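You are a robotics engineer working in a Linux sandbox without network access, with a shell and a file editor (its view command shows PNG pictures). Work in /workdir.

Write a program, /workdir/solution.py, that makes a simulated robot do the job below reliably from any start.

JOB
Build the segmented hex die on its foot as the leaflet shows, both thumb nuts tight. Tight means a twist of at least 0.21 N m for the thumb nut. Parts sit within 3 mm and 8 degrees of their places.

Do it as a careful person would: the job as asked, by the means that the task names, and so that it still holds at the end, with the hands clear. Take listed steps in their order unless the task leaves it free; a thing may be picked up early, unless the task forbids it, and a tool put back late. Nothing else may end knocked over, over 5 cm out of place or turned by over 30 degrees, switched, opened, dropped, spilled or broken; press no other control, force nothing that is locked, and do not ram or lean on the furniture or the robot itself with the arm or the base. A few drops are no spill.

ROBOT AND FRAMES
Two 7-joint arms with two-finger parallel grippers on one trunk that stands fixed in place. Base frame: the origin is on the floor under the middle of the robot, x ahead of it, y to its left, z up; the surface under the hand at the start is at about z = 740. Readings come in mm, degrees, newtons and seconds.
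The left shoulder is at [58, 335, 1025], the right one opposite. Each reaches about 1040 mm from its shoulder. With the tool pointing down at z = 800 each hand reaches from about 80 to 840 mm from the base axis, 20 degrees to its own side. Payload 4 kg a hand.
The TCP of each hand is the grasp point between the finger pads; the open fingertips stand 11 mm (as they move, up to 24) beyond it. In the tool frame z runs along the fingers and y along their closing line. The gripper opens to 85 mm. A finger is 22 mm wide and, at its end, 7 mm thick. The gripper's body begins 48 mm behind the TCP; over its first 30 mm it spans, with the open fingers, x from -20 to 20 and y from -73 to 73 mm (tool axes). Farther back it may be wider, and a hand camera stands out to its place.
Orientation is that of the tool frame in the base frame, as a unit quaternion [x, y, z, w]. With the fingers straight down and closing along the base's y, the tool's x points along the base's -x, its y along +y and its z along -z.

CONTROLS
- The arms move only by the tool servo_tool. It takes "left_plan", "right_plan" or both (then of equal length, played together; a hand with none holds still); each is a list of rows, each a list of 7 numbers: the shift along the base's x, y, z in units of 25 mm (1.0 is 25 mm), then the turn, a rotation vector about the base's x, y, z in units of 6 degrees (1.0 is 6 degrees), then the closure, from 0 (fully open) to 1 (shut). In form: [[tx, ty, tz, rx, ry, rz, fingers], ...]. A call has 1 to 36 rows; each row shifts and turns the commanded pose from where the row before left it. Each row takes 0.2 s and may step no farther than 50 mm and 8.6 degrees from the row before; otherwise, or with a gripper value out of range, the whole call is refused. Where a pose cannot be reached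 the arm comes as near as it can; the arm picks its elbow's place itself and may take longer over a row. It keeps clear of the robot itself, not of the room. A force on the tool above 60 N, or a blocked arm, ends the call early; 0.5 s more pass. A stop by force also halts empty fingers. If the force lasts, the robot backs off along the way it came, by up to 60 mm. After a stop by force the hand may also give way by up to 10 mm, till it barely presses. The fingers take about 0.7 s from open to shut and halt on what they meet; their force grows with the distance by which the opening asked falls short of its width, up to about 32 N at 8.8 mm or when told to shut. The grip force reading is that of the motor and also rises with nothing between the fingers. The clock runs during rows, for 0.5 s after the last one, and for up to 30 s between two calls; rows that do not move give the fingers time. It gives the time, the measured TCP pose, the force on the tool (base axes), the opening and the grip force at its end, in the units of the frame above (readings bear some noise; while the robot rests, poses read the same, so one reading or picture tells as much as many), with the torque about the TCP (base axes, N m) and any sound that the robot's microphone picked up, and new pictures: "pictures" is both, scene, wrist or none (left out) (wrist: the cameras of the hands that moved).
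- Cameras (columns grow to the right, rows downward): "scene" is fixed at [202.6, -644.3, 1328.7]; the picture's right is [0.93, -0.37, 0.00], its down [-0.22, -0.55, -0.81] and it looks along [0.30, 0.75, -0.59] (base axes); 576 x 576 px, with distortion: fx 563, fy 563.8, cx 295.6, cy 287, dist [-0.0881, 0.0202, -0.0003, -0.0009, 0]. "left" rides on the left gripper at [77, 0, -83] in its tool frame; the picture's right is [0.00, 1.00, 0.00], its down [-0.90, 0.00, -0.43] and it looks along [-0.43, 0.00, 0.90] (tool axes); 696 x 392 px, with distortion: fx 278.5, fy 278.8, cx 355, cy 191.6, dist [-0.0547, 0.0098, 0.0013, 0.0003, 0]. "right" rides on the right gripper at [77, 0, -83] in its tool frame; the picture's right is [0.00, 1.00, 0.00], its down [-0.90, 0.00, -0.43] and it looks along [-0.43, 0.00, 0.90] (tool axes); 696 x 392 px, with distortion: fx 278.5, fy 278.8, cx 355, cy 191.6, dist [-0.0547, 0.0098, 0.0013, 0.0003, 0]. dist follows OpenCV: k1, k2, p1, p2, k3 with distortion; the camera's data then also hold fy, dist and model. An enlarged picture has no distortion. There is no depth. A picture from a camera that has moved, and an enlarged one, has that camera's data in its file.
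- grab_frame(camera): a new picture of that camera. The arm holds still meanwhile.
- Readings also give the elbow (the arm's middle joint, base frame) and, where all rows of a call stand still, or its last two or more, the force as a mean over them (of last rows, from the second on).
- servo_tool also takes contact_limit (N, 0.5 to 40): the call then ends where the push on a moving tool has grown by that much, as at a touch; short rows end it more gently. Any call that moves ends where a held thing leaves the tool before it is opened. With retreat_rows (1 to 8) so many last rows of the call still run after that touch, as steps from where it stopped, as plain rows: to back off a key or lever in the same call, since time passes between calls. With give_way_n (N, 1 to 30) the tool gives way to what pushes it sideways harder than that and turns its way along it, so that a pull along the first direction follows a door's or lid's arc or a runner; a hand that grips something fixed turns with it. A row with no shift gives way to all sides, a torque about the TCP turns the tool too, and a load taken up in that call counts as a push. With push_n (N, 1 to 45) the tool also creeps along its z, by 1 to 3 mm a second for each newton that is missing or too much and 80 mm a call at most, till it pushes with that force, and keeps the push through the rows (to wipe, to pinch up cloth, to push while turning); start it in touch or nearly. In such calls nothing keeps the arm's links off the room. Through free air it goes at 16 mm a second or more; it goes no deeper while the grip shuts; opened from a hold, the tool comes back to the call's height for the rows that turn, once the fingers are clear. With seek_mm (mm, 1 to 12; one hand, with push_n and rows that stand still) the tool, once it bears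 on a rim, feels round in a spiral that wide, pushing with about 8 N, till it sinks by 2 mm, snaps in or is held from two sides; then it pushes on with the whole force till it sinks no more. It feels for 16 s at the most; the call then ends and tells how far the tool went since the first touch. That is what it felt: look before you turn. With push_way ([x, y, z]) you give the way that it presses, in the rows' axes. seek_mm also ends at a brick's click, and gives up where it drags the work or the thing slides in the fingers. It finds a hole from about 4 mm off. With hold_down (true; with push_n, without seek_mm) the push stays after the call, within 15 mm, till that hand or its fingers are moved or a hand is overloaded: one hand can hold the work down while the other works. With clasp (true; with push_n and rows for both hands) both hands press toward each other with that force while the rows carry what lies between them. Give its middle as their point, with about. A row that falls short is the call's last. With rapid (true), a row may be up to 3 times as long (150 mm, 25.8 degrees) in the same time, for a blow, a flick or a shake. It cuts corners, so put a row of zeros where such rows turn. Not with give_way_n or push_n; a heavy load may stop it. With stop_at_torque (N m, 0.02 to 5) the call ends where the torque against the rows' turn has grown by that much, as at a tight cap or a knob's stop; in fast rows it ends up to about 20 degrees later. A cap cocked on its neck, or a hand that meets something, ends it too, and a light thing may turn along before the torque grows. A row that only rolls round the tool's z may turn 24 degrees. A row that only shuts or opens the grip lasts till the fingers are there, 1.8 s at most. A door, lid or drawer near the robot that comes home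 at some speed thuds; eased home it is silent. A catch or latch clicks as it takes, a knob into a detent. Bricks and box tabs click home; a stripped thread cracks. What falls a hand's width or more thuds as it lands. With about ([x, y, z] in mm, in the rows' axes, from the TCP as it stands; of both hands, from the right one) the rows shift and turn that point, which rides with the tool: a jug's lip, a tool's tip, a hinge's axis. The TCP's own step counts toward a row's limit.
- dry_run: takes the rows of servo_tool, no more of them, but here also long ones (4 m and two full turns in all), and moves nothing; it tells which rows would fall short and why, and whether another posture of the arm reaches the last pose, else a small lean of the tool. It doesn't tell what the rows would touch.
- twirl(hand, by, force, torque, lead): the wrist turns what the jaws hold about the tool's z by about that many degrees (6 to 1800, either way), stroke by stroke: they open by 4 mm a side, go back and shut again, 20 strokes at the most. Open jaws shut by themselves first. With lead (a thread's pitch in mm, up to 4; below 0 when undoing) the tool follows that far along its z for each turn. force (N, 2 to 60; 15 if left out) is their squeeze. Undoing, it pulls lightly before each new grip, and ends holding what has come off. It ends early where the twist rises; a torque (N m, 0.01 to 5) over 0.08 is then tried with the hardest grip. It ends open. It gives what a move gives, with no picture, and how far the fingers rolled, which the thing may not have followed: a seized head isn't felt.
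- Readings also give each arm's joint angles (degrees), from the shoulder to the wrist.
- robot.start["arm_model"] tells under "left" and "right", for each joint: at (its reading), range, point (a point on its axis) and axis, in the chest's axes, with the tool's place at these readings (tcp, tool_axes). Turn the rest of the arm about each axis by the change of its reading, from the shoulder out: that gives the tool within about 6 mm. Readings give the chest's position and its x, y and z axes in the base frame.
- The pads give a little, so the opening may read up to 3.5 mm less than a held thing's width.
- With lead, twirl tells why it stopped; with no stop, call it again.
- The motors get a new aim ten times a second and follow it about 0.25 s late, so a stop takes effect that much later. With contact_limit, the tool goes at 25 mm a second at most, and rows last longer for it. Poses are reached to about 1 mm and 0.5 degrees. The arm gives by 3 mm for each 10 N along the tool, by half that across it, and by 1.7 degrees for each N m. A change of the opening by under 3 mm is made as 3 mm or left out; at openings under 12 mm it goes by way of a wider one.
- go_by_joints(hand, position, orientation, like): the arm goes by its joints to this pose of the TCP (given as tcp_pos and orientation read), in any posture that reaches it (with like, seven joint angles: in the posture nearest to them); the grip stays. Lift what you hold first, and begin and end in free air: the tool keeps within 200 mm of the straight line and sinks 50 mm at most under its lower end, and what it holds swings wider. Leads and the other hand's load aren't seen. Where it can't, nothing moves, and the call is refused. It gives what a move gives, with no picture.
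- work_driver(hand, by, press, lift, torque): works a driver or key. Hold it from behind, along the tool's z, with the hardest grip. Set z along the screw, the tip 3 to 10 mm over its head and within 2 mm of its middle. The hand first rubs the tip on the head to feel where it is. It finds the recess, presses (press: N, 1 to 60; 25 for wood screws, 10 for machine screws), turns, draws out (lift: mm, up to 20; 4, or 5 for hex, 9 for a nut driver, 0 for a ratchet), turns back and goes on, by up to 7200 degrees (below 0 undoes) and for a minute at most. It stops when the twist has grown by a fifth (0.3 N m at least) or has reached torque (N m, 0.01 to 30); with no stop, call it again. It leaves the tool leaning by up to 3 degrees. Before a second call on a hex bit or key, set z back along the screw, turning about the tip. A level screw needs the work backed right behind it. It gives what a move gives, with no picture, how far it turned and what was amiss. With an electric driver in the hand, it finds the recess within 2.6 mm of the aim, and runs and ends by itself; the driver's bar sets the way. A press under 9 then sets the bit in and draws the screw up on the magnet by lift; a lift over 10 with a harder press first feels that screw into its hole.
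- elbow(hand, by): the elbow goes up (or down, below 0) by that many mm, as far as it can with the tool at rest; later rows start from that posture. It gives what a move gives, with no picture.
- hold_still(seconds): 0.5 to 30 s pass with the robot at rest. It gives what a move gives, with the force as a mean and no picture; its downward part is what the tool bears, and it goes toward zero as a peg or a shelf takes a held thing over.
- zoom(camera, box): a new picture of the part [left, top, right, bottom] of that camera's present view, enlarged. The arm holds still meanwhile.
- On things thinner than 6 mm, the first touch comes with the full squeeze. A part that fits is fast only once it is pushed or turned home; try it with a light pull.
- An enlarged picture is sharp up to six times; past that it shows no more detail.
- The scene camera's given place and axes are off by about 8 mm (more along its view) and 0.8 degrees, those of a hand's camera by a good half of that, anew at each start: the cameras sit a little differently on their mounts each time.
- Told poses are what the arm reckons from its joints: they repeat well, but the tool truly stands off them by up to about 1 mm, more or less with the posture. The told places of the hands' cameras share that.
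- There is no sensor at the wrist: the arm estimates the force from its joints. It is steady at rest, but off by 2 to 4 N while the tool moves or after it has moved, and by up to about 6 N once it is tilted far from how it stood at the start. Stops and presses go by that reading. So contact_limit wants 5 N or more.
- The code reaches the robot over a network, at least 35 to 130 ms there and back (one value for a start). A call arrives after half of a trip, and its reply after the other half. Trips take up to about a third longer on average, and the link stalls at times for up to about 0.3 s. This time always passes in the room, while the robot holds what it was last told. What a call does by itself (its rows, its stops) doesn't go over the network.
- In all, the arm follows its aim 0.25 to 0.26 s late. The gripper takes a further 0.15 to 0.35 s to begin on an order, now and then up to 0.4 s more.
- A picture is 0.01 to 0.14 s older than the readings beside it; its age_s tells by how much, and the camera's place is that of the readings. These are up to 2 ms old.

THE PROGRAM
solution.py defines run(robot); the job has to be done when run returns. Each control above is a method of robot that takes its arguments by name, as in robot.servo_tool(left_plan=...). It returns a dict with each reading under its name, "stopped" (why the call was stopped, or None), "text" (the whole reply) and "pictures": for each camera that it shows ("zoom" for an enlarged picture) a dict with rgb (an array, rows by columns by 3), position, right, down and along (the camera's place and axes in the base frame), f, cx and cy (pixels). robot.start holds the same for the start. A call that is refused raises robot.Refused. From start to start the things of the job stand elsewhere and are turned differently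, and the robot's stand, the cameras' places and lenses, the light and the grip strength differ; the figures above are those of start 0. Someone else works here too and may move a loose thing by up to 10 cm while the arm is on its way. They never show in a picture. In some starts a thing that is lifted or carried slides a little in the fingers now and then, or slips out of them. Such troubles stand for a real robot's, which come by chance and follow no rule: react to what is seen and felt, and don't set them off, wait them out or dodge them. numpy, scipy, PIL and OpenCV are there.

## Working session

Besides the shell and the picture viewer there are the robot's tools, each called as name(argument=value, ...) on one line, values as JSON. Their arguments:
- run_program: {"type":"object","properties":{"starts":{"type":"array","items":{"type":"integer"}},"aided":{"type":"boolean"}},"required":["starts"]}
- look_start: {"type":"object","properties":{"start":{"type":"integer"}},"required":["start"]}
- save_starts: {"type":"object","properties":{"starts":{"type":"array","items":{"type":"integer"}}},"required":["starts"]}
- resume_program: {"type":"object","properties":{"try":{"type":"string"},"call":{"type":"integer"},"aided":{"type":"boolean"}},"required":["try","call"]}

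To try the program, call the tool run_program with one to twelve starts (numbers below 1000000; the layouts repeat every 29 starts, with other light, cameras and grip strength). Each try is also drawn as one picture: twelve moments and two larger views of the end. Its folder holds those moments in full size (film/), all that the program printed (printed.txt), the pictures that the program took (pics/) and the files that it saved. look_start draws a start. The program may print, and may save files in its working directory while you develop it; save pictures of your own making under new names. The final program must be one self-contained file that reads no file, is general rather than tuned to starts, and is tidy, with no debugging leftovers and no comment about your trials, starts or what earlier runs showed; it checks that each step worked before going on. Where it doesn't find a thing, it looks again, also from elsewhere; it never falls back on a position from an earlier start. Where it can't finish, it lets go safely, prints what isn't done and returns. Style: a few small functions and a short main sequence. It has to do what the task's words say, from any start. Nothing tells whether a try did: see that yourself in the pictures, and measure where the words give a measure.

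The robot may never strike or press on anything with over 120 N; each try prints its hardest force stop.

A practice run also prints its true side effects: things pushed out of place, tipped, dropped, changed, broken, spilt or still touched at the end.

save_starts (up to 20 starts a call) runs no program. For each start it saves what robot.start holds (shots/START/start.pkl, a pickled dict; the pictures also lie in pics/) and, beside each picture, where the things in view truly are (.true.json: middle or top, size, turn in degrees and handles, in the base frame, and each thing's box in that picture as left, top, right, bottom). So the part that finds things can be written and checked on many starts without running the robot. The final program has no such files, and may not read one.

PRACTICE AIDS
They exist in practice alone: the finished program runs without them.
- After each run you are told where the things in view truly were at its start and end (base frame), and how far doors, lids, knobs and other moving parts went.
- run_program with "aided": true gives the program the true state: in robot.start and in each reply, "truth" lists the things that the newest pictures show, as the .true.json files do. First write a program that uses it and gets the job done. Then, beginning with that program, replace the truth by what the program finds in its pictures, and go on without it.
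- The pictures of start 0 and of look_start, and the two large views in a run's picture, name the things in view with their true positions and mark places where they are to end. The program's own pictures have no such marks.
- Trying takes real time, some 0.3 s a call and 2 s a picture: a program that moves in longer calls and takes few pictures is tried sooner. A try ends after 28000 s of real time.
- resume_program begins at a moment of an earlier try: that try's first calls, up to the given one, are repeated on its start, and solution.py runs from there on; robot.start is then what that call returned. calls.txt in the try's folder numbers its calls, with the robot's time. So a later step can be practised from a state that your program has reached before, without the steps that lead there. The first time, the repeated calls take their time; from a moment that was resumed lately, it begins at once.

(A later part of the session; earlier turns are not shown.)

run_program(starts=[0,2,10,13], aided=true)

```text
start 0: the program ran to its end; ended at 52 s after 37 calls; force stops 0; side effects: none; picture: runs/006_start0/film.png
truly, at the start (base frame, mm): carbide segment middle [522.0, -196.0, 770.0], turned 18.0 degrees; carbide segment middle [586.0, -105.0, 770.0], turned -34.0 degrees; carbide segment middle [574.0, -26.0, 770.0], turned -117.0 degrees; carbide segment middle [439.0, 34.0, 770.0], turned -95.0 degrees; carbide segment middle [398.0, -241.0, 758.0], turned -60.0 degrees; carbide segment middle [572.0, -258.0, 747.0], turned 2.0 degrees; stress ring middle [506.0, 358.0, 763.0], turned 152.0 degrees; hexagon setting bar middle [573.0, 158.0, 782.0], turned -147.0 degrees; face washer middle [407.0, 349.0, 756.0], turned 4.0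 degrees; clamp plate middle [593.0, 260.0, 764.0], turned -90.0 degrees; thumb nut middle [431.0, -51.0, 760.0], turned 53.0 degrees; thumb nut middle [624.0, 30.0, 760.0], turned 46.0 degrees; die foot middle [505.0, 60.0, 794.0], turned -90.0 degrees; hex die board middle [505.0, 60.0, 750.0], turned -90.0 degrees; hex die leaflet middle [793.0, 10.0, 873.0], turned -86.0 degrees
truly, at the end (base frame, mm): carbide segment middle [523.0, -196.0, 770.0], turned 18.0 degrees; carbide segment middle [587.0, -105.0, 770.0], turned -34.0 degrees; carbide segment middle [574.0, -26.0, 770.0], turned -117.0 degrees; carbide segment middle [439.0, 34.0, 770.0], turned -95.0 degrees; carbide segment middle [398.0, -241.0, 758.0], turned -60.0 degrees; carbide segment middle [572.0, -258.0, 747.0], turned 2.0 degrees; stress ring middle [506.0, 358.0, 763.0], turned 152.0 degrees; hexagon setting bar middle [573.0, 158.0, 782.0], turned -147.0 degrees; face washer middle [407.0, 349.0, 756.0], turned 4.0 degrees; clamp plate middle [593.0, 260.0, 764.0], turned -90.0 degrees; thumb nut middle [431.0, -51.0, 760.0], turned 53.0 degrees; thumb nut middle [624.0, 30.0, 760.0], turned 46.0 degrees; die foot middle [505.0, 60.0, 794.0], turned -90.0 degrees; hex die board middle [505.0, 60.0, 750.0], turned -90.0 degrees; hex die leaflet middle [793.0, 10.0, 873.0], turned -86.0 degrees
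depth 5.5 gap 13.6 32.0 13.8
0 None 13.6 17.0
1 None 13.6 19.2
2 None 13.6 21.2
3 None 13.6 23.4
depth 8 gap 13.6 32.0 36.2
0 None 13.6 39.4
1 None 13.6 41.4
2 None 13.6 43.6
3 None 13.6 46.1
real 72.31351470947266

start 2: the program ran to its end; ended at 83 s after 55 calls; force stops 0; side effects: none; picture: runs/006_start2/film.png
truly, at the start (base frame, mm): carbide segment middle [599.0, -119.0, 770.0], turned 62.0 degrees; carbide segment middle [436.0, -48.0, 770.0], turned 92.0 degrees; carbide segment middle [478.0, -156.0, 770.0], turned 84.0 degrees; carbide segment middle [396.0, -184.0, 770.0], turned -146.0 degrees; carbide segment middle [619.0, -190.0, 770.0], turned -126.0 degrees; carbide segment middle [626.0, 60.0, 770.0], turned 167.0 degrees; stress ring middle [388.0, 122.0, 765.0], turned -46.0 degrees; hexagon setting bar middle [436.0, 20.0, 782.0], turned -106.0 degrees; face washer middle [390.0, 279.0, 756.0], turned 142.0 degrees; clamp plate middle [593.0, 210.0, 764.0], turned -90.0 degrees; thumb nut middle [489.0, 173.0, 760.0], turned 50.0 degrees; thumb nut middle [364.0, 194.0, 752.0], turned -21.0 degrees; die foot middle [505.0, 10.0, 794.0], turned -90.0 degrees; hex die board middle [505.0, 10.0, 750.0], turned -90.0 degrees; hex die leaflet middle [766.0, 22.0, 873.0], turned -92.0 degrees
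truly, at the end (base frame, mm): carbide segment middle [599.0, -119.0, 770.0], turned 62.0 degrees; carbide segment middle [436.0, -48.0, 770.0], turned 92.0 degrees; carbide segment middle [478.0, -156.0, 770.0], turned 84.0 degrees; carbide segment middle [396.0, -184.0, 770.0], turned -146.0 degrees; carbide segment middle [619.0, -190.0, 770.0], turned -126.0 degrees; carbide segment middle [626.0, 60.0, 770.0], turned 167.0 degrees; stress ring middle [388.0, 122.0, 765.0], turned -46.0 degrees; hexagon setting bar middle [436.0, 20.0, 782.0], turned -106.0 degrees; face washer middle [390.0, 279.0, 756.0], turned 142.0 degrees; clamp plate middle [593.0, 210.0, 764.0], turned -90.0 degrees; thumb nut middle [489.0, 173.0, 760.0], turned 50.0 degrees; thumb nut middle [364.0, 194.0, 752.0], turned -21.0 degrees; die foot middle [505.0, 10.0, 794.0], turned -90.0 degrees; hex die board middle [505.0, 10.0, 750.0], turned -90.0 degrees; hex die leaflet middle [766.0, 22.0, 873.0], turned -92.0 degrees
depth 5.5 gap 13.5 20.7 12.0
0 None 13.5 15.3
1 None 13.5 17.3
2 None 13.5 19.6
3 None 13.5 22.0
depth 8 gap 13.5 21.3 40.8
0 None 13.5 44.0
1 None 13.5 46.1
2 None 13.5 48.1
3 None 13.5 50.2
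depth 16 gap 13.5 20.7 66.6
0 None 13.5 70.0
1 None 13.5 72.2
2 None 13.5 74.6
3 None 13.5 77.1
real 134.37365889549255

start 10: the program ran to its end; ended at 68 s after 50 calls; force stops 0; side effects: none; picture: runs/006_start10/film.png
truly, at the start (base frame, mm): carbide segment middle [331.0, -238.0, 770.0], turned -95.0 degrees; carbide segment middle [528.0, -320.0, 770.0], turned -42.0 degrees; carbide segment middle [295.0, -151.0, 747.0], turned -92.0 degrees; carbide segment middle [504.0, -242.0, 770.0], turned 38.0 degrees; carbide segment middle [507.0, -367.0, 770.0], turned 130.0 degrees; carbide segment middle [557.0, -283.0, 770.0], turned 113.0 degrees; stress ring middle [350.0, -63.0, 765.0], turned -24.0 degrees; hexagon setting bar middle [328.0, -326.0, 782.0], turned 164.0 degrees; face washer middle [339.0, 46.0, 756.0], turned -54.0 degrees; clamp plate middle [543.0, 110.0, 764.0], turned -90.0 degrees; thumb nut middle [359.0, 169.0, 760.0], turned 35.0 degrees; thumb nut middle [568.0, -29.0, 760.0], turned -45.0 degrees; die foot middle [455.0, -90.0, 794.0], turned -90.0 degrees; hex die board middle [455.0, -90.0, 750.0], turned -90.0 degrees; hex die leaflet middle [725.0, -15.0, 873.0], turned -86.0 degrees
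truly, at the end (base frame, mm): carbide segment middle [310.0, -259.0, 747.0], turned 175.0 degrees; carbide segment middle [528.0, -320.0, 770.0], turned -42.0 degrees; carbide segment middle [295.0, -151.0, 747.0], turned -92.0 degrees; carbide segment middle [473.0, -353.0, 760.0], turned -155.0 degrees; carbide segment middle [507.0, -367.0, 770.0], turned 131.0 degrees; carbide segment middle [557.0, -283.0, 770.0], turned 113.0 degrees; stress ring middle [350.0, -63.0, 765.0], turned -24.0 degrees; hexagon setting bar middle [328.0, -326.0, 782.0], turned 164.0 degrees; face washer middle [339.0, 46.0, 756.0], turned -54.0 degrees; clamp plate middle [543.0, 110.0, 764.0], turned -90.0 degrees; thumb nut middle [359.0, 169.0, 760.0], turned 35.0 degrees; thumb nut middle [568.0, -29.0, 760.0], turned -45.0 degrees; die foot middle [455.0, -90.0, 794.0], turned -90.0 degrees; hex die board middle [455.0, -90.0, 750.0], turned -90.0 degrees; hex die leaflet middle [725.0, -15.0, 873.0], turned -86.0 degrees
depth 5.5 gap 13.7 34.8 17.8
0 None 13.7 21.2
1 None 13.7 23.2
unreachable right [ 271.  -388.   881.6]
2 unreachable 13.7 23.2
depth 8 gap 13.7 35.0 33.7
0 None 13.7 37.0
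1 None 13.7 39.1
2 None 13.7 41.0
3 None 13.7 42.9
depth 16 gap 13.7 34.7 56.7
0 None 13.7 60.0
1 None 13.7 62.0
2 None 13.7 64.0
3 stopped (right hand): the held thing left the tool; the commanded pose is now the measured one 0.0 65.7
real 106.14256834983826

start 13: the program ran to its end; ended at 76 s after 55 calls; force stops 0; side effects: none; picture: runs/006_start13/film.png
truly, at the start (base frame, mm): carbide segment middle [574.0, -81.0, 770.0], turned 174.0 degrees; carbide segment middle [556.0, -257.0, 770.0], turned 32.0 degrees; carbide segment middle [402.0, -189.0, 770.0], turned -179.0 degrees; carbide segment middle [358.0, -341.0, 758.0], turned -30.0 degrees; carbide segment middle [490.0, -270.0, 770.0], turned -59.0 degrees; carbide segment middle [538.0, -105.0, 770.0], turned -156.0 degrees; stress ring middle [380.0, 95.0, 765.0], turned -90.0 degrees; hexagon setting bar middle [409.0, -279.0, 782.0], turned -60.0 degrees; face washer middle [452.0, 133.0, 756.0], turned 96.0 degrees; clamp plate middle [543.0, 160.0, 764.0], turned -90.0 degrees; thumb nut middle [565.0, -209.0, 760.0], turned -38.0 degrees; thumb nut middle [333.0, -20.0, 760.0], turned -138.0 degrees; die foot middle [455.0, -40.0, 794.0], turned -90.0 degrees; hex die board middle [455.0, -40.0, 750.0], turned -90.0 degrees; hex die leaflet middle [749.0, 59.0, 873.0], turned -87.0 degrees
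truly, at the end (base frame, mm): carbide segment middle [574.0, -81.0, 770.0], turned 174.0 degrees; carbide segment middle [557.0, -257.0, 770.0], turned 31.0 degrees; carbide segment middle [403.0, -189.0, 770.0], turned -179.0 degrees; carbide segment middle [358.0, -341.0, 758.0], turned -30.0 degrees; carbide segment middle [491.0, -270.0, 770.0], turned -59.0 degrees; carbide segment middle [538.0, -105.0, 770.0], turned -156.0 degrees; stress ring middle [380.0, 95.0, 765.0], turned -90.0 degrees; hexagon setting bar middle [409.0, -279.0, 782.0], turned -60.0 degrees; face washer middle [452.0, 133.0, 756.0], turned 96.0 degrees; clamp plate middle [543.0, 160.0, 764.0], turned -90.0 degrees; thumb nut middle [565.0, -209.0, 760.0], turned -38.0 degrees; thumb nut middle [333.0, -20.0, 760.0], turned -138.0 degrees; die foot middle [455.0, -40.0, 794.0], turned -90.0 degrees; hex die board middle [455.0, -40.0, 750.0], turned -90.0 degrees; hex die leaflet middle [749.0, 59.0, 873.0], turned -87.0 degrees
depth 5.5 gap 13.6 28.0 13.4
0 None 13.6 16.9
1 None 13.6 19.0
2 None 13.6 21.1
3 None 13.6 23.2
depth 8 gap 13.6 28.0 36.3
0 None 13.6 39.7
1 None 13.6 41.8
2 None 13.6 44.5
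3 None 13.6 47.1
depth 16 gap 13.6 27.5 59.9
0 None 13.6 63.4
1 None 13.6 65.5
2 None 13.6 67.5
3 None 13.6 69.5
real 122.57810616493225
```

```bash
cd /workdir && ls -la . src tmp runs shots | head -120
```

```text
.:
total 60
drwxr-xr-x  8 agent agent  4096 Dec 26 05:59 .
drwxr-xr-x 22 root  root   4096 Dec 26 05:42 ..
drwxr-xr-x  2 agent agent  4096 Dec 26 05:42 pics
drwxr-xr-x 10 agent agent  4096 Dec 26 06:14 runs
drwxr-xr-x 22 agent agent  4096 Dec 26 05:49 shots
-rw-r--r--  1 agent agent 23725 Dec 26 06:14 solution.py
drwxr-xr-x  2 agent agent  4096 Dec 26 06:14 src
drwxr-xr-x  3 agent agent  4096 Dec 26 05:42 start0
drwxr-xr-x  2 agent agent  4096 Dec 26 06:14 tmp

runs:
total 40
drwxr-xr-x 10 agent agent 4096 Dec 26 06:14 .
drwxr-xr-x  8 agent agent 4096 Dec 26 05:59 ..
drwxr-xr-x  4 agent agent 4096 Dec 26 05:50 002_start0
drwxr-xr-x  4 agent agent 4096 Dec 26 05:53 003_start0
drwxr-xr-x  4 agent agent 4096 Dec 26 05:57 004_start0
drwxr-xr-x  4 agent agent 4096 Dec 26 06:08 005_start0
drwxr-xr-x  4 agent agent 4096 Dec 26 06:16 006_start0
drwxr-xr-x  4 agent agent 4096 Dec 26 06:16 006_start10
drwxr-xr-x  4 agent agent 4096 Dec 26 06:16 006_start13
drwxr-xr-x  4 agent agent 4096 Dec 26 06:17 006_start2

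shots:
total 88
drwxr-xr-x 22 agent agent 4096 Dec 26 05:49 .
drwxr-xr-x  8 agent agent 4096 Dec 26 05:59 ..
drwxr-xr-x  3 agent agent 4096 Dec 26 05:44 0
drwxr-xr-x  3 agent agent 4096 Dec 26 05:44 1
drwxr-xr-x  3 agent agent 4096 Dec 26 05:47 10
drwxr-xr-x  3 agent agent 4096 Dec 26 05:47 11
drwxr-xr-x  3 agent agent 4096 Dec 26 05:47 12
drwxr-xr-x  3 agent agent 4096 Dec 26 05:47 13
drwxr-xr-x  3 agent agent 4096 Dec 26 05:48 14
drwxr-xr-x  3 agent agent 4096 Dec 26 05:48 15
drwxr-xr-x  3 agent agent 4096 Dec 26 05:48 16
drwxr-xr-x  3 agent agent 4096 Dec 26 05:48 17
drwxr-xr-x  3 agent agent 4096 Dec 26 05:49 18
drwxr-xr-x  3 agent agent 4096 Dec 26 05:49 19
drwxr-xr-x  3 agent agent 4096 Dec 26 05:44 2
drwxr-xr-x  3 agent agent 4096 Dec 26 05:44 3
drwxr-xr-x  3 agent agent 4096 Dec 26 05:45 4
drwxr-xr-x  3 agent agent 4096 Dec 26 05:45 5
drwxr-xr-x  3 agent agent 4096 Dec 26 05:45 6
drwxr-xr-x  3 agent agent 4096 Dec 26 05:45 7
drwxr-xr-x  3 agent agent 4096 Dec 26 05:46 8
drwxr-xr-x  3 agent agent 4096 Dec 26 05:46 9

src:
total 36
drwxr-xr-x 2 agent agent 4096 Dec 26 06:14 .
drwxr-xr-x 8 agent agent 4096 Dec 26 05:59 ..
-rw-r--r-- 1 agent agent 6213 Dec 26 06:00 a_geom.py
-rw-r--r-- 1 agent agent 2207 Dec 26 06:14 b_parts.py
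-rw-r--r-- 1 agent agent 7835 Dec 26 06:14 c_see.py
-rw-r--r-- 1 agent agent 5804 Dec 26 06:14 e_hand.py

tmp:
total 13480
drwxr-xr-x 2 agent agent    4096 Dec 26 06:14 .
drwxr-xr-x 8 agent agent    4096 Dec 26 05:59 ..
-rw-r--r-- 1 agent agent 2136407 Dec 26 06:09 a.png
-rw-r--r-- 1 agent agent 1267964 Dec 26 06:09 b.png
-rw-r--r-- 1 agent agent    1120 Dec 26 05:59 ba0.py
-rw-r--r-- 1 agent agent    2528 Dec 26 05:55 base0.py
-rw-r--r-- 1 agent agent 1802119 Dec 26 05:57 c.png
-rw-r--r-- 1 agent agent     472 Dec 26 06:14 dbg.py
-rw-r--r-- 1 agent agent     703 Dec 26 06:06 ik0.py
-rw-r--r-- 1 agent agent     706 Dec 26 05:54 kin0.py
-rw-r--r-- 1 agent agent 1479869 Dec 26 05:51 leaf.png
-rw-r--r-- 1 agent agent     176 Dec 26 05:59 m0.npy
-rw-r--r-- 1 agent agent 3535638 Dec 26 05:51 m0.png
-rw-r--r-- 1 agent agent     176 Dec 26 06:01 m1.npy
-rw-r--r-- 1 agent agent 3518815 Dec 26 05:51 m10.png
-rw-r--r-- 1 agent agent     568 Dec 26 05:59 meas.py
-rw-r--r-- 1 agent agent    3627 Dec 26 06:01 meas2.py
-rw-r--r-- 1 agent agent    1339 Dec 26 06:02 models0.py
```

```bash
cd /workdir && cat src/a_geom.py src/b_parts.py
```

```text
import itertools

import cv2
import numpy as np
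from scipy.spatial.transform import Rotation

# ---------------------------------------------------------------- geometry

X, Y, Z = np.eye(3)


def unit(v):
    v = np.asarray(v, float)
    return v / np.maximum(np.linalg.norm(v, axis=-1, keepdims=True), 1e-9)


def turn(axis, degrees):
    """Rotation matrix about an axis."""
    return cv2.Rodrigues(unit(axis) * np.radians(degrees))[0]


def rotvec(matrix):
    """Rotation vector of a matrix, in degrees."""
    return Rotation.from_matrix(matrix).as_rotvec(degrees=True)


def pose(position=(0, 0, 0), rotation=np.eye(3)):
    T = np.eye(4)
    T[:3, :3], T[:3, 3] = rotation, position
    return T


def twist(v):
    """Small motion from a shift (mm) and a rotation vector (radians)."""
    return pose(v[:3], cv2.Rodrigues(np.array(v[3:6], float))[0])


def inverse(T):
    return pose(-T[:3, :3].T @ T[:3, 3], T[:3, :3].T)


def moved(T, points):
    return np.asarray(points, float) @ T[:3, :3].T + T[:3, 3]


def shifted(T, shift):
    return pose(T[:3, 3] + shift, T[:3, :3])


def angle_between(a, b):
    return np.degrees(np.arccos(np.clip(unit(a) @ unit(b), -1, 1)))


def aligning(a, b):
    """The smallest rotation that takes direction a to direction b."""
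    axis = np.cross(a, b)
    if np.linalg.norm(axis) < 1e-6:
        axis = np.cross(a, [0.3, 0.9, 0.1])
    return turn(axis, angle_between(a, b))


RIDGE, VALLEY, SMOOTH = range(3)


class Loft:
    """A convex outline swept through a profile of (offset, height) pairs.

    The profile runs with the material on its left. `sides` holds (direction in degrees, distance)
    of the outline's sides; without it the outline is a point, and the loft is a turned shape.
    """

    def __init__(self, profile, sides=None, at=(0, 0), hollow=False):
        self.profile, self.at, self.hollow = np.array(profile, float), np.array(at, float), hollow
        self.round = sides is None
        count = int(np.clip(self.profile[:, 0].max() * 3, 24, 60)) // 4 * 4
        sides = np.array([(360 * i / count, 0) for i in range(count)] if self.round else sides, float)
        self.normals = np.c_[np.cos(np.radians(sides[:, 0])), np.sin(np.radians(sides[:, 0]))]
        self.distances = sides[:, 1]

    def corners(self, offset, height):
        pairs = np.stack([self.normals, np.roll(self.normals, 1, 0)], 1)
        if self.round:
            flat = unit(pairs.sum(1)) * offset * (1 + 3.3 / len(pairs) ** 2)
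        else:
            reach = np.c_[self.distances, np.roll(self.distances, 1)] + offset
            flat = np.linalg.solve(pairs, reach[..., None])[..., 0]
        return np.c_[flat + self.at, np.full(len(flat), height)]

    def edges(self):
        """Rows of (start, end, first face normal, second face normal, kind, ring)."""
        runs = np.diff(self.profile, axis=0)
        faces = [np.c_[self.normals * dz, np.full(len(self.normals), -ds)] for ds, dz in unit(runs)]
        rings = [self.corners(*vertex) for vertex in self.profile]
        rows = []
        for k in range(1, len(runs)):
            bend = runs[k - 1, 0] * runs[k, 1] - runs[k - 1, 1] * runs[k, 0]
            rows += zip(rings[k], np.roll(rings[k], -1, 0), faces[k - 1], faces[k],
                        itertools.repeat(RIDGE if bend > 0 else VALLEY), itertools.repeat(k))
        for k in np.flatnonzero(runs[:, 1] > 2.5):
            before = np.roll(faces[k], 1, 0)
            kinds = np.where((faces[k] * before).sum(1) > 0.93, SMOOTH, RIDGE)
            rows += zip(rings[k], rings[k + 1], faces[k], before, kinds, itertools.repeat(-k))
        return rows

    def contains(self, points):
        flat = points[..., :2] - self.at
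        if self.round:
            offset = np.hypot(flat[..., 0], flat[..., 1])
        else:
            offset = (flat @ self.normals.T - self.distances).max(-1)
        inside = np.zeros(offset.shape, bool)
        for (s0, z0), (s1, z1) in zip(self.profile, self.profile[1:]):
            if z0 != z1:
                share = (points[..., 2] - z0) / (z1 - z0)
                inside ^= (share >= 0) & (share < 1) & (offset < s0 + share * (s1 - s0))
        return inside


class Shape:
    """A solid made of lofts, with points along its edges."""

    def __init__(self, *lofts, spacing=1.5):
        self.lofts = lofts
        rows = []
        for n, loft in enumerate(lofts):
            for start, end, first, second, kind, ring in loft.edges():
                length = np.linalg.norm(end - start)
                count = max(1, round(length / spacing))
                rows += [(start + (end - start) * (i + 0.5) / count, unit(end - start), first, second, kind,
                          length / count, n * 100 + ring) for i in range(count)]
        (self.points, self.tangents, self.first, self.second, self.kinds,
         self.lengths, self.rings) = map(np.array, zip(*rows))
        self.radius = np.linalg.norm(self.points, axis=1).max()

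    def contains(self, points):
        inside = np.zeros(points.shape[:-1], bool)
        for loft in self.lofts:
            inside = inside & ~loft.contains(points) if loft.hollow else inside | loft.contains(points)
        return inside

    def hides(self, points, eye):
        """Which of the points, given in the shape's frame, it hides from the eye."""
        rays = unit(eye - points)
        near = np.linalg.norm(np.cross(points, rays), axis=1) < self.radius
        hidden = np.zeros(len(points), bool)
        steps = np.cumsum(np.linspace(0.7, 5, 34))[:, None, None]
        hidden[near] = self.contains(points[near] + steps * rays[near]).any(0)
        return hidden

    def visible(self, eye):
        """Indices of the edge points that show from the eye, given in the shape's frame."""
        rays = unit(eye - self.points)
        a, b = (rays * self.first).sum(1), (rays * self.second).sum(1)
        shown = np.select([self.kinds == RIDGE, self.kinds == VALLEY], [np.maximum(a, b) > 0.03, np.minimum(a, b) > 0.03],
                          a * b < 0)
        index = np.flatnonzero(shown)
        lifted = self.points[index] + 0.25 * unit(self.first[index] + self.second[index])
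        return index[~self.hides(lifted, eye)]


# ---------------------------------------------------------------- the kit

def hexagon(apothem):
    return [(60 * i, apothem) for i in range(6)]


def rectangle(half_length, half_width):
    return [(0, half_length), (90, half_width), (180, half_length), (270, half_width)]


def prism(sides, low, high, chamfer, at=(0, 0)):
    c = chamfer
    return Loft([(-c - 1, low), (-c, low), (0, low + c), (0, high - c), (-c, high), (-c - 1, high)], sides, at)


def tube(inner, outer, half, inner_chamfer, outer_chamfer):
    a, b, middle = inner_chamfer, outer_chamfer, (inner + outer) / 2
    return Loft([(middle, -half), (outer - b, -half), (outer, b - half), (outer, half - b), (outer - b, half),
                 (inner + a, half), (inner, half - a), (inner, a - half), (inner + a, -half), (middle, -half)])


def bore(radius, half, x=0):
    return Loft([(radius + 2, half), (radius + 1, half), (radius, half - 1), (radius, 1 - half),
                 (radius + 1, -half), (radius + 2, -half)], at=(x, 0), hollow=True)


def stud(x):
    return Loft([(9, 0), (7, 0), (7, 36.5), (6.5, 37), (4, 37), (4, 58.1), (3, 60), (0, 60)], at=(x, 0))


STUD_X, STUD_TOP = 50, 60
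BOARD_Z, TABLE_Z = -24, -36
BOARD_HALF = np.array([290, 130])
SEGMENT_RADIUS = 17.15

FOOT = Shape(prism(rectangle(66, 40), BOARD_Z, 0, 0.6),
             Loft([(27, 0), (25.5, 0), (24.35, -1.15), (24.35, -8), (0, -8)], hollow=True),
             Loft([(2, -8), (0, -8), (0, -1.15), (-1.15, 0), (-3, 0)], hexagon(10.17)),
             stud(-STUD_X), stud(STUD_X), spacing=2.5)
SEGMENT = Shape(prism([(a, 23.81 - SEGMENT_RADIUS * np.cos(np.radians(a))) for a in range(-25, 26, 10)]
                      + [(120, 8.465), (180, 6.8), (240, 8.465)], -18, 18, 0.9))
RING = Shape(tube(24.45, 29.5, 13, 1.4, 0.6))
BAR = Shape(prism(hexagon(10), -30, 30, 1.45))
WASHER = Shape(tube(12.2, 23.4, 4.5, 1, 0.6))
PLATE = Shape(prism(rectangle(63, 22), -4.5, 4.5, 0.6), bore(12.45, 4.5), bore(4.65, 4.5, -STUD_X),
              bore(4.65, 4.5, STUD_X), spacing=2.5)
NUT = Shape(Loft([(6, -8), (8.4, -8), (9, -7.4), (9, -2), (13.1, -2), (13.7, -1.3), (13.7, 7.3), (13.1, 8),
                  (4.9, 8), (4.3, 7.4), (4.3, -7.4), (4.9, -8), (6, -8)]))
```

```bash
cd /workdir && cat src/c_see.py src/e_hand.py tmp/dbg.py
```

```text
# ---------------------------------------------------------------- seeing

CAMERA_AXES = np.array([Y, unit([-0.9023, 0, -0.431]), unit([-0.431, 0, 0.9023])]).T
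NOMINAL_MOUNT = pose([77, 0, -83], CAMERA_AXES)


class View:
    """An undistorted picture with the pose of the tool that took it."""

    def __init__(self, picture, tool, mount, gap):
        self.rgb, self.tool, self.mount, self.gap = picture["rgb"], tool, mount, gap
        self.focal, self.centre = picture["f"], np.array([picture["cx"], picture["cy"]])
        self.size = np.array(self.rgb.shape[1::-1])
        self.image = cv2.GaussianBlur(np.log(self.rgb.astype(np.float32) + 22), (0, 0), 0.8)
        steps = np.linalg.norm(self.image[::3, 2::3][:, :200] - self.image[::3, :-2:3][:, :200], axis=2) / 2
        self.faint = max(0.012, 2.5 * float(np.median(steps)))

    @property
    def camera(self):
        return self.tool @ self.mount

    def project(self, points):
        seen = moved(inverse(self.camera), points)
        return seen[..., :2] / np.maximum(seen[..., 2:], 1) * self.focal + self.centre

    def covers(self, pixels, margin=3):
        return ((pixels > margin) & (pixels < self.size - margin)).all(-1)

    def scale(self, point):
        """Pixels to the millimetre at a point."""
        return self.focal / moved(inverse(self.camera), point)[2]

    def shown(self, shape, T, others=()):
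        """Indices of the shape's edge points that neither it, the others nor the fingers hide."""
        eye = self.camera[:3, 3]
        index = shape.visible(moved(inverse(T), eye))
        points = moved(T, shape.points[index])
        keep = self.covers(self.project(points))
        keep &= ~behind_fingers(moved(inverse(self.tool), points), self.mount[:3, 3], self.gap)
        for other, place in others:
            back = inverse(place)
            keep[keep] = ~other.hides(moved(back, points[keep]), moved(back, eye))
        return index[keep]

    def probe(self, shape, T, index, reach):
        """Where the edge points fall, their normals, and the edges met along them within `reach` pixels."""
        points = moved(T, shape.points[index])
        pixels = self.project(points)
        run = (self.project(points + 0.1 * shape.tangents[index] @ T[:3, :3].T) - pixels) * 10
        along = unit(run)
        normals = along[:, ::-1] * [-1, 1]
        steps = np.arange(-np.ceil(reach) - 3, np.ceil(reach) + 3.5)
        lanes = []
        for side in (-2, 0, 2):
            grid = ((pixels + side * along)[:, None] + normals[:, None] * steps[:, None]).astype(np.float32)
            lanes.append(cv2.remap(self.image, grid, None, cv2.INTER_LINEAR, borderMode=cv2.BORDER_REPLICATE))
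        profile = sum(lanes) / 3
        slope = np.linalg.norm(profile[:, 2:] - profile[:, :-2], axis=2) / 2
        sideways = np.linalg.norm(lanes[2] - lanes[0], axis=2)[:, 2:-2] / 4
        before, peak, after = slope[:, :-2], slope[:, 1:-1], slope[:, 2:]
        offsets = steps[2:-2] + np.clip(0.5 * (before - after) / np.minimum(before - 2 * peak + after, -1e-9), -.5, .5)
        strength = np.where((peak >= before) & (peak > after), np.maximum(peak - 1.5 * sideways - self.faint / 2, 0), 0)
        lengths = shape.lengths[index] * np.linalg.norm(run, axis=1) / self.scale(T[:3, 3])
        return points, normals, offsets, strength / (strength + self.faint), lengths


def finger_boxes(gap):
    """Corner pairs of boxes that hold the fingers and their links, in the tool's frame."""
    g, t = gap / 2, tip_reach(gap)
    one = np.array([[[-11, g, t - 38], [11, g + 7.3, t]],
                    [[-10, g, t - 45], [10, g + 14, t - 6]],
                    [[-19, g - 1, t - 58], [19, g + 15, t - 36]],
                    [[-14, g, t - 58], [14, g + 34, t - 42]],
                    [[-19, min(g, 20), t - 74], [19, min(g + 46, 76), t - 58]]])
    other = one * [1, -1, 1]
    return np.concatenate([one, np.stack([other.min(1), other.max(1)], 1)])


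def tip_reach(gap):
    """How far the fingertips stand beyond the TCP at an opening."""
    return np.sqrt(57.5 ** 2 - (gap / 2 - 5.7) ** 2) - 33.3


def behind_fingers(points, eye, gap):
    boxes = finger_boxes(gap) + np.array([[-0.4], [0.4]])
    rays = points - eye
    shares = (boxes[:, :, None] - eye) / np.where(np.abs(rays) < 1e-6, 1e-6, rays)
    enter, leave = shares.min(1).max(-1), shares.max(1).min(-1)
    return ((enter < leave) & (enter < 1)).any(0)


def edge_rows(view, shape, T, index, blur):
    """Least-squares rows that draw the shape's edges to the picture's: points, directions, gaps, weights."""
    scale = view.scale(T[:3, 3])
    width = max(blur * scale, 0.8)
    points, normals, offsets, evidence, lengths = view.probe(shape, T, index, 2.5 * width)
    pull = evidence * np.exp(-0.5 * (offsets / width) ** 2)
    total = pull.sum(1) + 1e-9
    seen = moved(inverse(view.camera), points)
    directions = np.c_[normals, -(normals * seen[:, :2]).sum(1) / seen[:, 2]] * (view.focal / seen[:, 2:] / scale)
    weights = lengths * total / (total + 0.25) * (scale / width) ** 2 * 0.25
    return points, directions @ view.camera[:3, :3].T, (pull * offsets).sum(1) / total / scale, weights


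def support(shape, T, views, others=()):
    """How well the pictures bear a pose out: (evidence in mm of edge, share of the edges that are there)."""
    found = expected = 0
    for view in views:
        index = view.shown(shape, T, others)
        if len(index):
            width = max(0.2 * view.scale(T[:3, 3]), 0.9)
            _, _, offsets, evidence, lengths = view.probe(shape, T, index, 2.5 * width)
            found += lengths @ (evidence * np.exp(-0.5 * (offsets / width) ** 2)).max(1)
            expected += lengths.sum()
    return found - 0.25 * expected, found / max(expected, 30)


def fit(shape, T, views, slack, blurs, others=(), anchor=None):
    """Moves a pose till the shape's edges lie on those in the pictures.

    `slack` tells how far it may stray from the anchor, along and about the base axes (mm, degrees).
    """
    anchor = T if anchor is None else anchor
    stiffness = np.diag(1 / np.r_[slack[:3], np.radians(slack[3:])] ** 2)
    damping = np.diag([1, 1, 1, 300, 300, 300]) * 0.02
    for step, blur in enumerate(blurs):
        if step % 3 == 0:
            shown = [(view, view.shown(shape, T, others)) for view in views]
        strayed = np.r_[T[:3, 3] - anchor[:3, 3], cv2.Rodrigues(T[:3, :3] @ anchor[:3, :3].T)[0][:, 0]]
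        normal, push = stiffness + damping / blur ** 2, -stiffness @ strayed
        for view, index in shown:
            if len(index):
                points, directions, gaps, weights = edge_rows(view, shape, T, index, blur)
                rows = np.c_[directions, np.cross(points - T[:3, 3], directions)]
                normal, push = normal + rows.T * weights @ rows, push + rows.T * weights @ gaps
        change = np.linalg.solve(normal, push)
        T = pose(T[:3, 3] + change[:3], cv2.Rodrigues(change[3:])[0] @ T[:3, :3])
    return T


COARSE, FINE = (2, 1.5, 1.2, 0.9, 0.7, 0.5, 0.35, 0.25, 0.2), (0.4, 0.3, 0.25, 0.2, 0.15, 0.15)


def polish(shape, T, views, slack, others=(), anchor=None):
    """A fine fit, begun from several sides, since every chamfer shows two edges."""
    anchor = T if anchor is None else anchor
    best = fit(shape, T, views, slack, FINE, others, anchor)
    score = support(shape, best, views, others)
    axes = views[0].camera[:3, :3]
    ray = unit(best[:3, 3] - views[0].camera[:3, 3])
    for shift in (*(sign * 0.8 * axes[:, k] for k in (0, 1) for sign in (1, -1)), 2 * ray, -2 * ray):
        trial = fit(shape, shifted(best, shift), views, slack, FINE, others, anchor)
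        trial_score = support(shape, trial, views, others)
        if trial_score[0] > score[0]:
            best, score = trial, trial_score
    return best, score


# ---------------------------------------------------------------- the arms

UPPER_ARM, FOREARM, WRIST = 420.8, 314.3, 309.5
DOWN = np.diag([-1.0, 1.0, -1.0])
TOOL_AT_ZERO = np.diag([-1.0, -1.0, 1.0])
FULL_GAP = 85


class Trouble(Exception):
    """A step did not go as meant."""


class Hand:
    def __init__(self, robot, side):
        self.robot, self.side, self.sign = robot, side, 1 if side == "left" else -1
        model = robot.start["arm_model"][side]
        self.chest = pose(robot.start["chest position"], np.array(robot.start["chest axes"]).T)
        self.shoulder = np.array(model["point"][1])
        self.limits = np.array(model["range"])
        self.signs = np.array([-self.sign, 1, self.sign, 1, self.sign, 1, self.sign])
        self.mount, self.closure = NOMINAL_MOUNT.copy(), 0.0
        self.read(robot.start)
        self.aim = self.pose

    def read(self, reply):
        self.reply, key = reply, self.side + "_"
        self.pose = pose(reply[key + "tcp_pos"], Rotation.from_quat(reply[key + "orientation"]).as_matrix())
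        self.gap, self.joints = reply[key + "finger_gap"], np.array(reply[key + "joint angles"])
        self.force = np.array(reply.get(key + "mean force", reply[key + "contact_force"]))
        return reply["stopped"]

    def chain(self, joints):
        """The tool's pose, the elbow and the wrist at these joint angles."""
        q = joints * self.signs
        upper = turn(Z, q[0]) @ turn(Y, q[1])
        lower = upper @ turn(Z, q[2]) @ turn(Y, q[3])
        tool = lower @ turn(Z, q[4]) @ turn(Y, q[5]) @ turn(Z, q[6]) @ TOOL_AT_ZERO
        elbow = self.shoulder + UPPER_ARM * upper[:, 2]
        wrist = elbow + FOREARM * lower[:, 2]
        return self.chest @ pose(wrist + WRIST * tool[:, 2], tool), *moved(self.chest, [elbow, wrist])

    def posture(self, T, swivels=(15, 0, 30, -15, 45, -30, 60)):
        """The easiest joint angles that reach a pose and their strain, or None and infinity."""
        T = inverse(self.chest) @ T
        span = T[:3, 3] - WRIST * T[:3, 2] - self.shoulder
        length, axis = np.linalg.norm(span), unit(span)
        best, least = None, np.inf
        if not 270 < length < UPPER_ARM + FOREARM - 8:
            return best, least
        along = (length ** 2 + UPPER_ARM ** 2 - FOREARM ** 2) / (2 * length)
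        for swivel in swivels:
            out = turn(axis, -self.sign * swivel) @ unit(Z - axis * axis[2])
            elbow = axis * along + out * np.sqrt(UPPER_ARM ** 2 - along ** 2)
            q, frame = [], np.eye(3)
            for limb in (elbow, span - elbow, T[:3, 2]):
                x, y, z = frame.T @ unit(limb)
                q += [np.degrees(np.arctan2(y, x)), np.degrees(np.arccos(np.clip(z, -1, 1)))]
                frame = frame @ turn(Z, q[-2]) @ turn(Y, q[-1])
            roll = frame.T @ T[:3, :3] @ TOOL_AT_ZERO
            joints = np.r_[q, np.degrees(np.arctan2(roll[1, 0], roll[0, 0]))] * self.signs
            room = np.minimum(joints - self.limits[:, 0], self.limits[:, 1] - joints).min()
            strain = abs(swivel - 15) / 60 + max(0, 25 - room) / 8 + max(0, 25 - q[5]) / 8
            if room > 7 and strain < least:
                best, least = joints, strain
        return best, least

    def rows(self, T, step, spin):
        shift, rotation = T[:3, 3] - self.aim[:3, 3], rotvec(T[:3, :3] @ self.aim[:3, :3].T)
        count = max(1, int(np.ceil(max(np.linalg.norm(shift) / step, np.linalg.norm(rotation) / spin))))
        return [[*map(float, shift / count / 25), *map(float, rotation / count / 6), self.closure]] * count

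    def line(self, T, step=25, spin=7, rest=0, **options):
        """Moves straight to a pose; tells why it was stopped, if it was."""
        rows = self.rows(T, step, spin) + [[0] * 6 + [self.closure]] * rest
        for first in range(0, len(rows), 36):
            stopped = self.read(self.robot.servo_tool(**{self.side + "_plan": rows[first:first + 36]}, **options))
            if stopped:
                self.aim = self.pose
                return stopped
        self.aim = T
        return None

    def jump(self, T, joints):
        quaternion = Rotation.from_matrix(T[:3, :3]).as_quat()
        stopped = self.read(self.robot.go_by_joints(hand=self.side, position=T[:3, 3].tolist(),
                                                    orientation=quaternion.tolist(), like=joints.tolist()))
        self.aim = self.pose if stopped else T
        return stopped

    def jaws(self, gap):
        self.closure = float(np.clip(1 - gap / FULL_GAP, 0, 1))
        return self.line(self.aim)

    def view(self, point, span):
        """An enlarged picture about a point, `span` mm high there."""
        lens = self.robot.start["pictures"][self.side]
        seen = moved(inverse(self.pose @ self.mount), point)
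        size = np.array(lens["rgb"].shape[1::-1])
        half = size / 2 * np.clip(lens["f"] * span / seen[2] / size[1], 1 / 6, 1)
        middle = np.clip(seen[:2] / seen[2] * lens["f"] + [lens["cx"], lens["cy"]], half, size - half)
        box = np.round(np.r_[middle - half, middle + half]).astype(int).tolist()
        picture = self.robot.zoom(camera=self.side, box=box)["pictures"]["zoom"]
        axes = np.array([picture["right"], picture["down"], picture["along"]]).T
        tool = pose(self.pose[:3, 3], Rotation.from_matrix(axes @ CAMERA_AXES.T).as_matrix())
        return View(picture, tool, self.mount, self.gap)


def upright_tool(position, yaw):
    return pose(position, turn(Z, yaw) @ DOWN)


def looking(point, yaw, height, ahead, aside):
    """The upright tool's pose whose camera is `height` over a point, which lies ahead of it and aside."""
    rotation = turn(Z, yaw) @ DOWN
    return pose(point - rotation @ (NOMINAL_MOUNT[:3, 3] + [-ahead, aside, height]), rotation)

import pickle, time
LOG=[]
def keep(tag,view,**kw):
    LOG.append(dict(tag=tag,pic=dict(rgb=view.rgb,f=view.focal,cx=view.centre[0],cy=view.centre[1]),tool=view.tool,mount=view.mount.copy(),gap=view.gap,**kw))
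    return view
def dump(): pickle.dump(LOG,open('log.pkl','wb'))
def go(h,T):
    q,_=h.posture(T)
    if q is None: print('unreachable',h.side,T[:3,3]); return 'unreachable'
    return h.jump(T,q)
np.set_printoptions(precision=2,suppress=True,linewidth=200)
```

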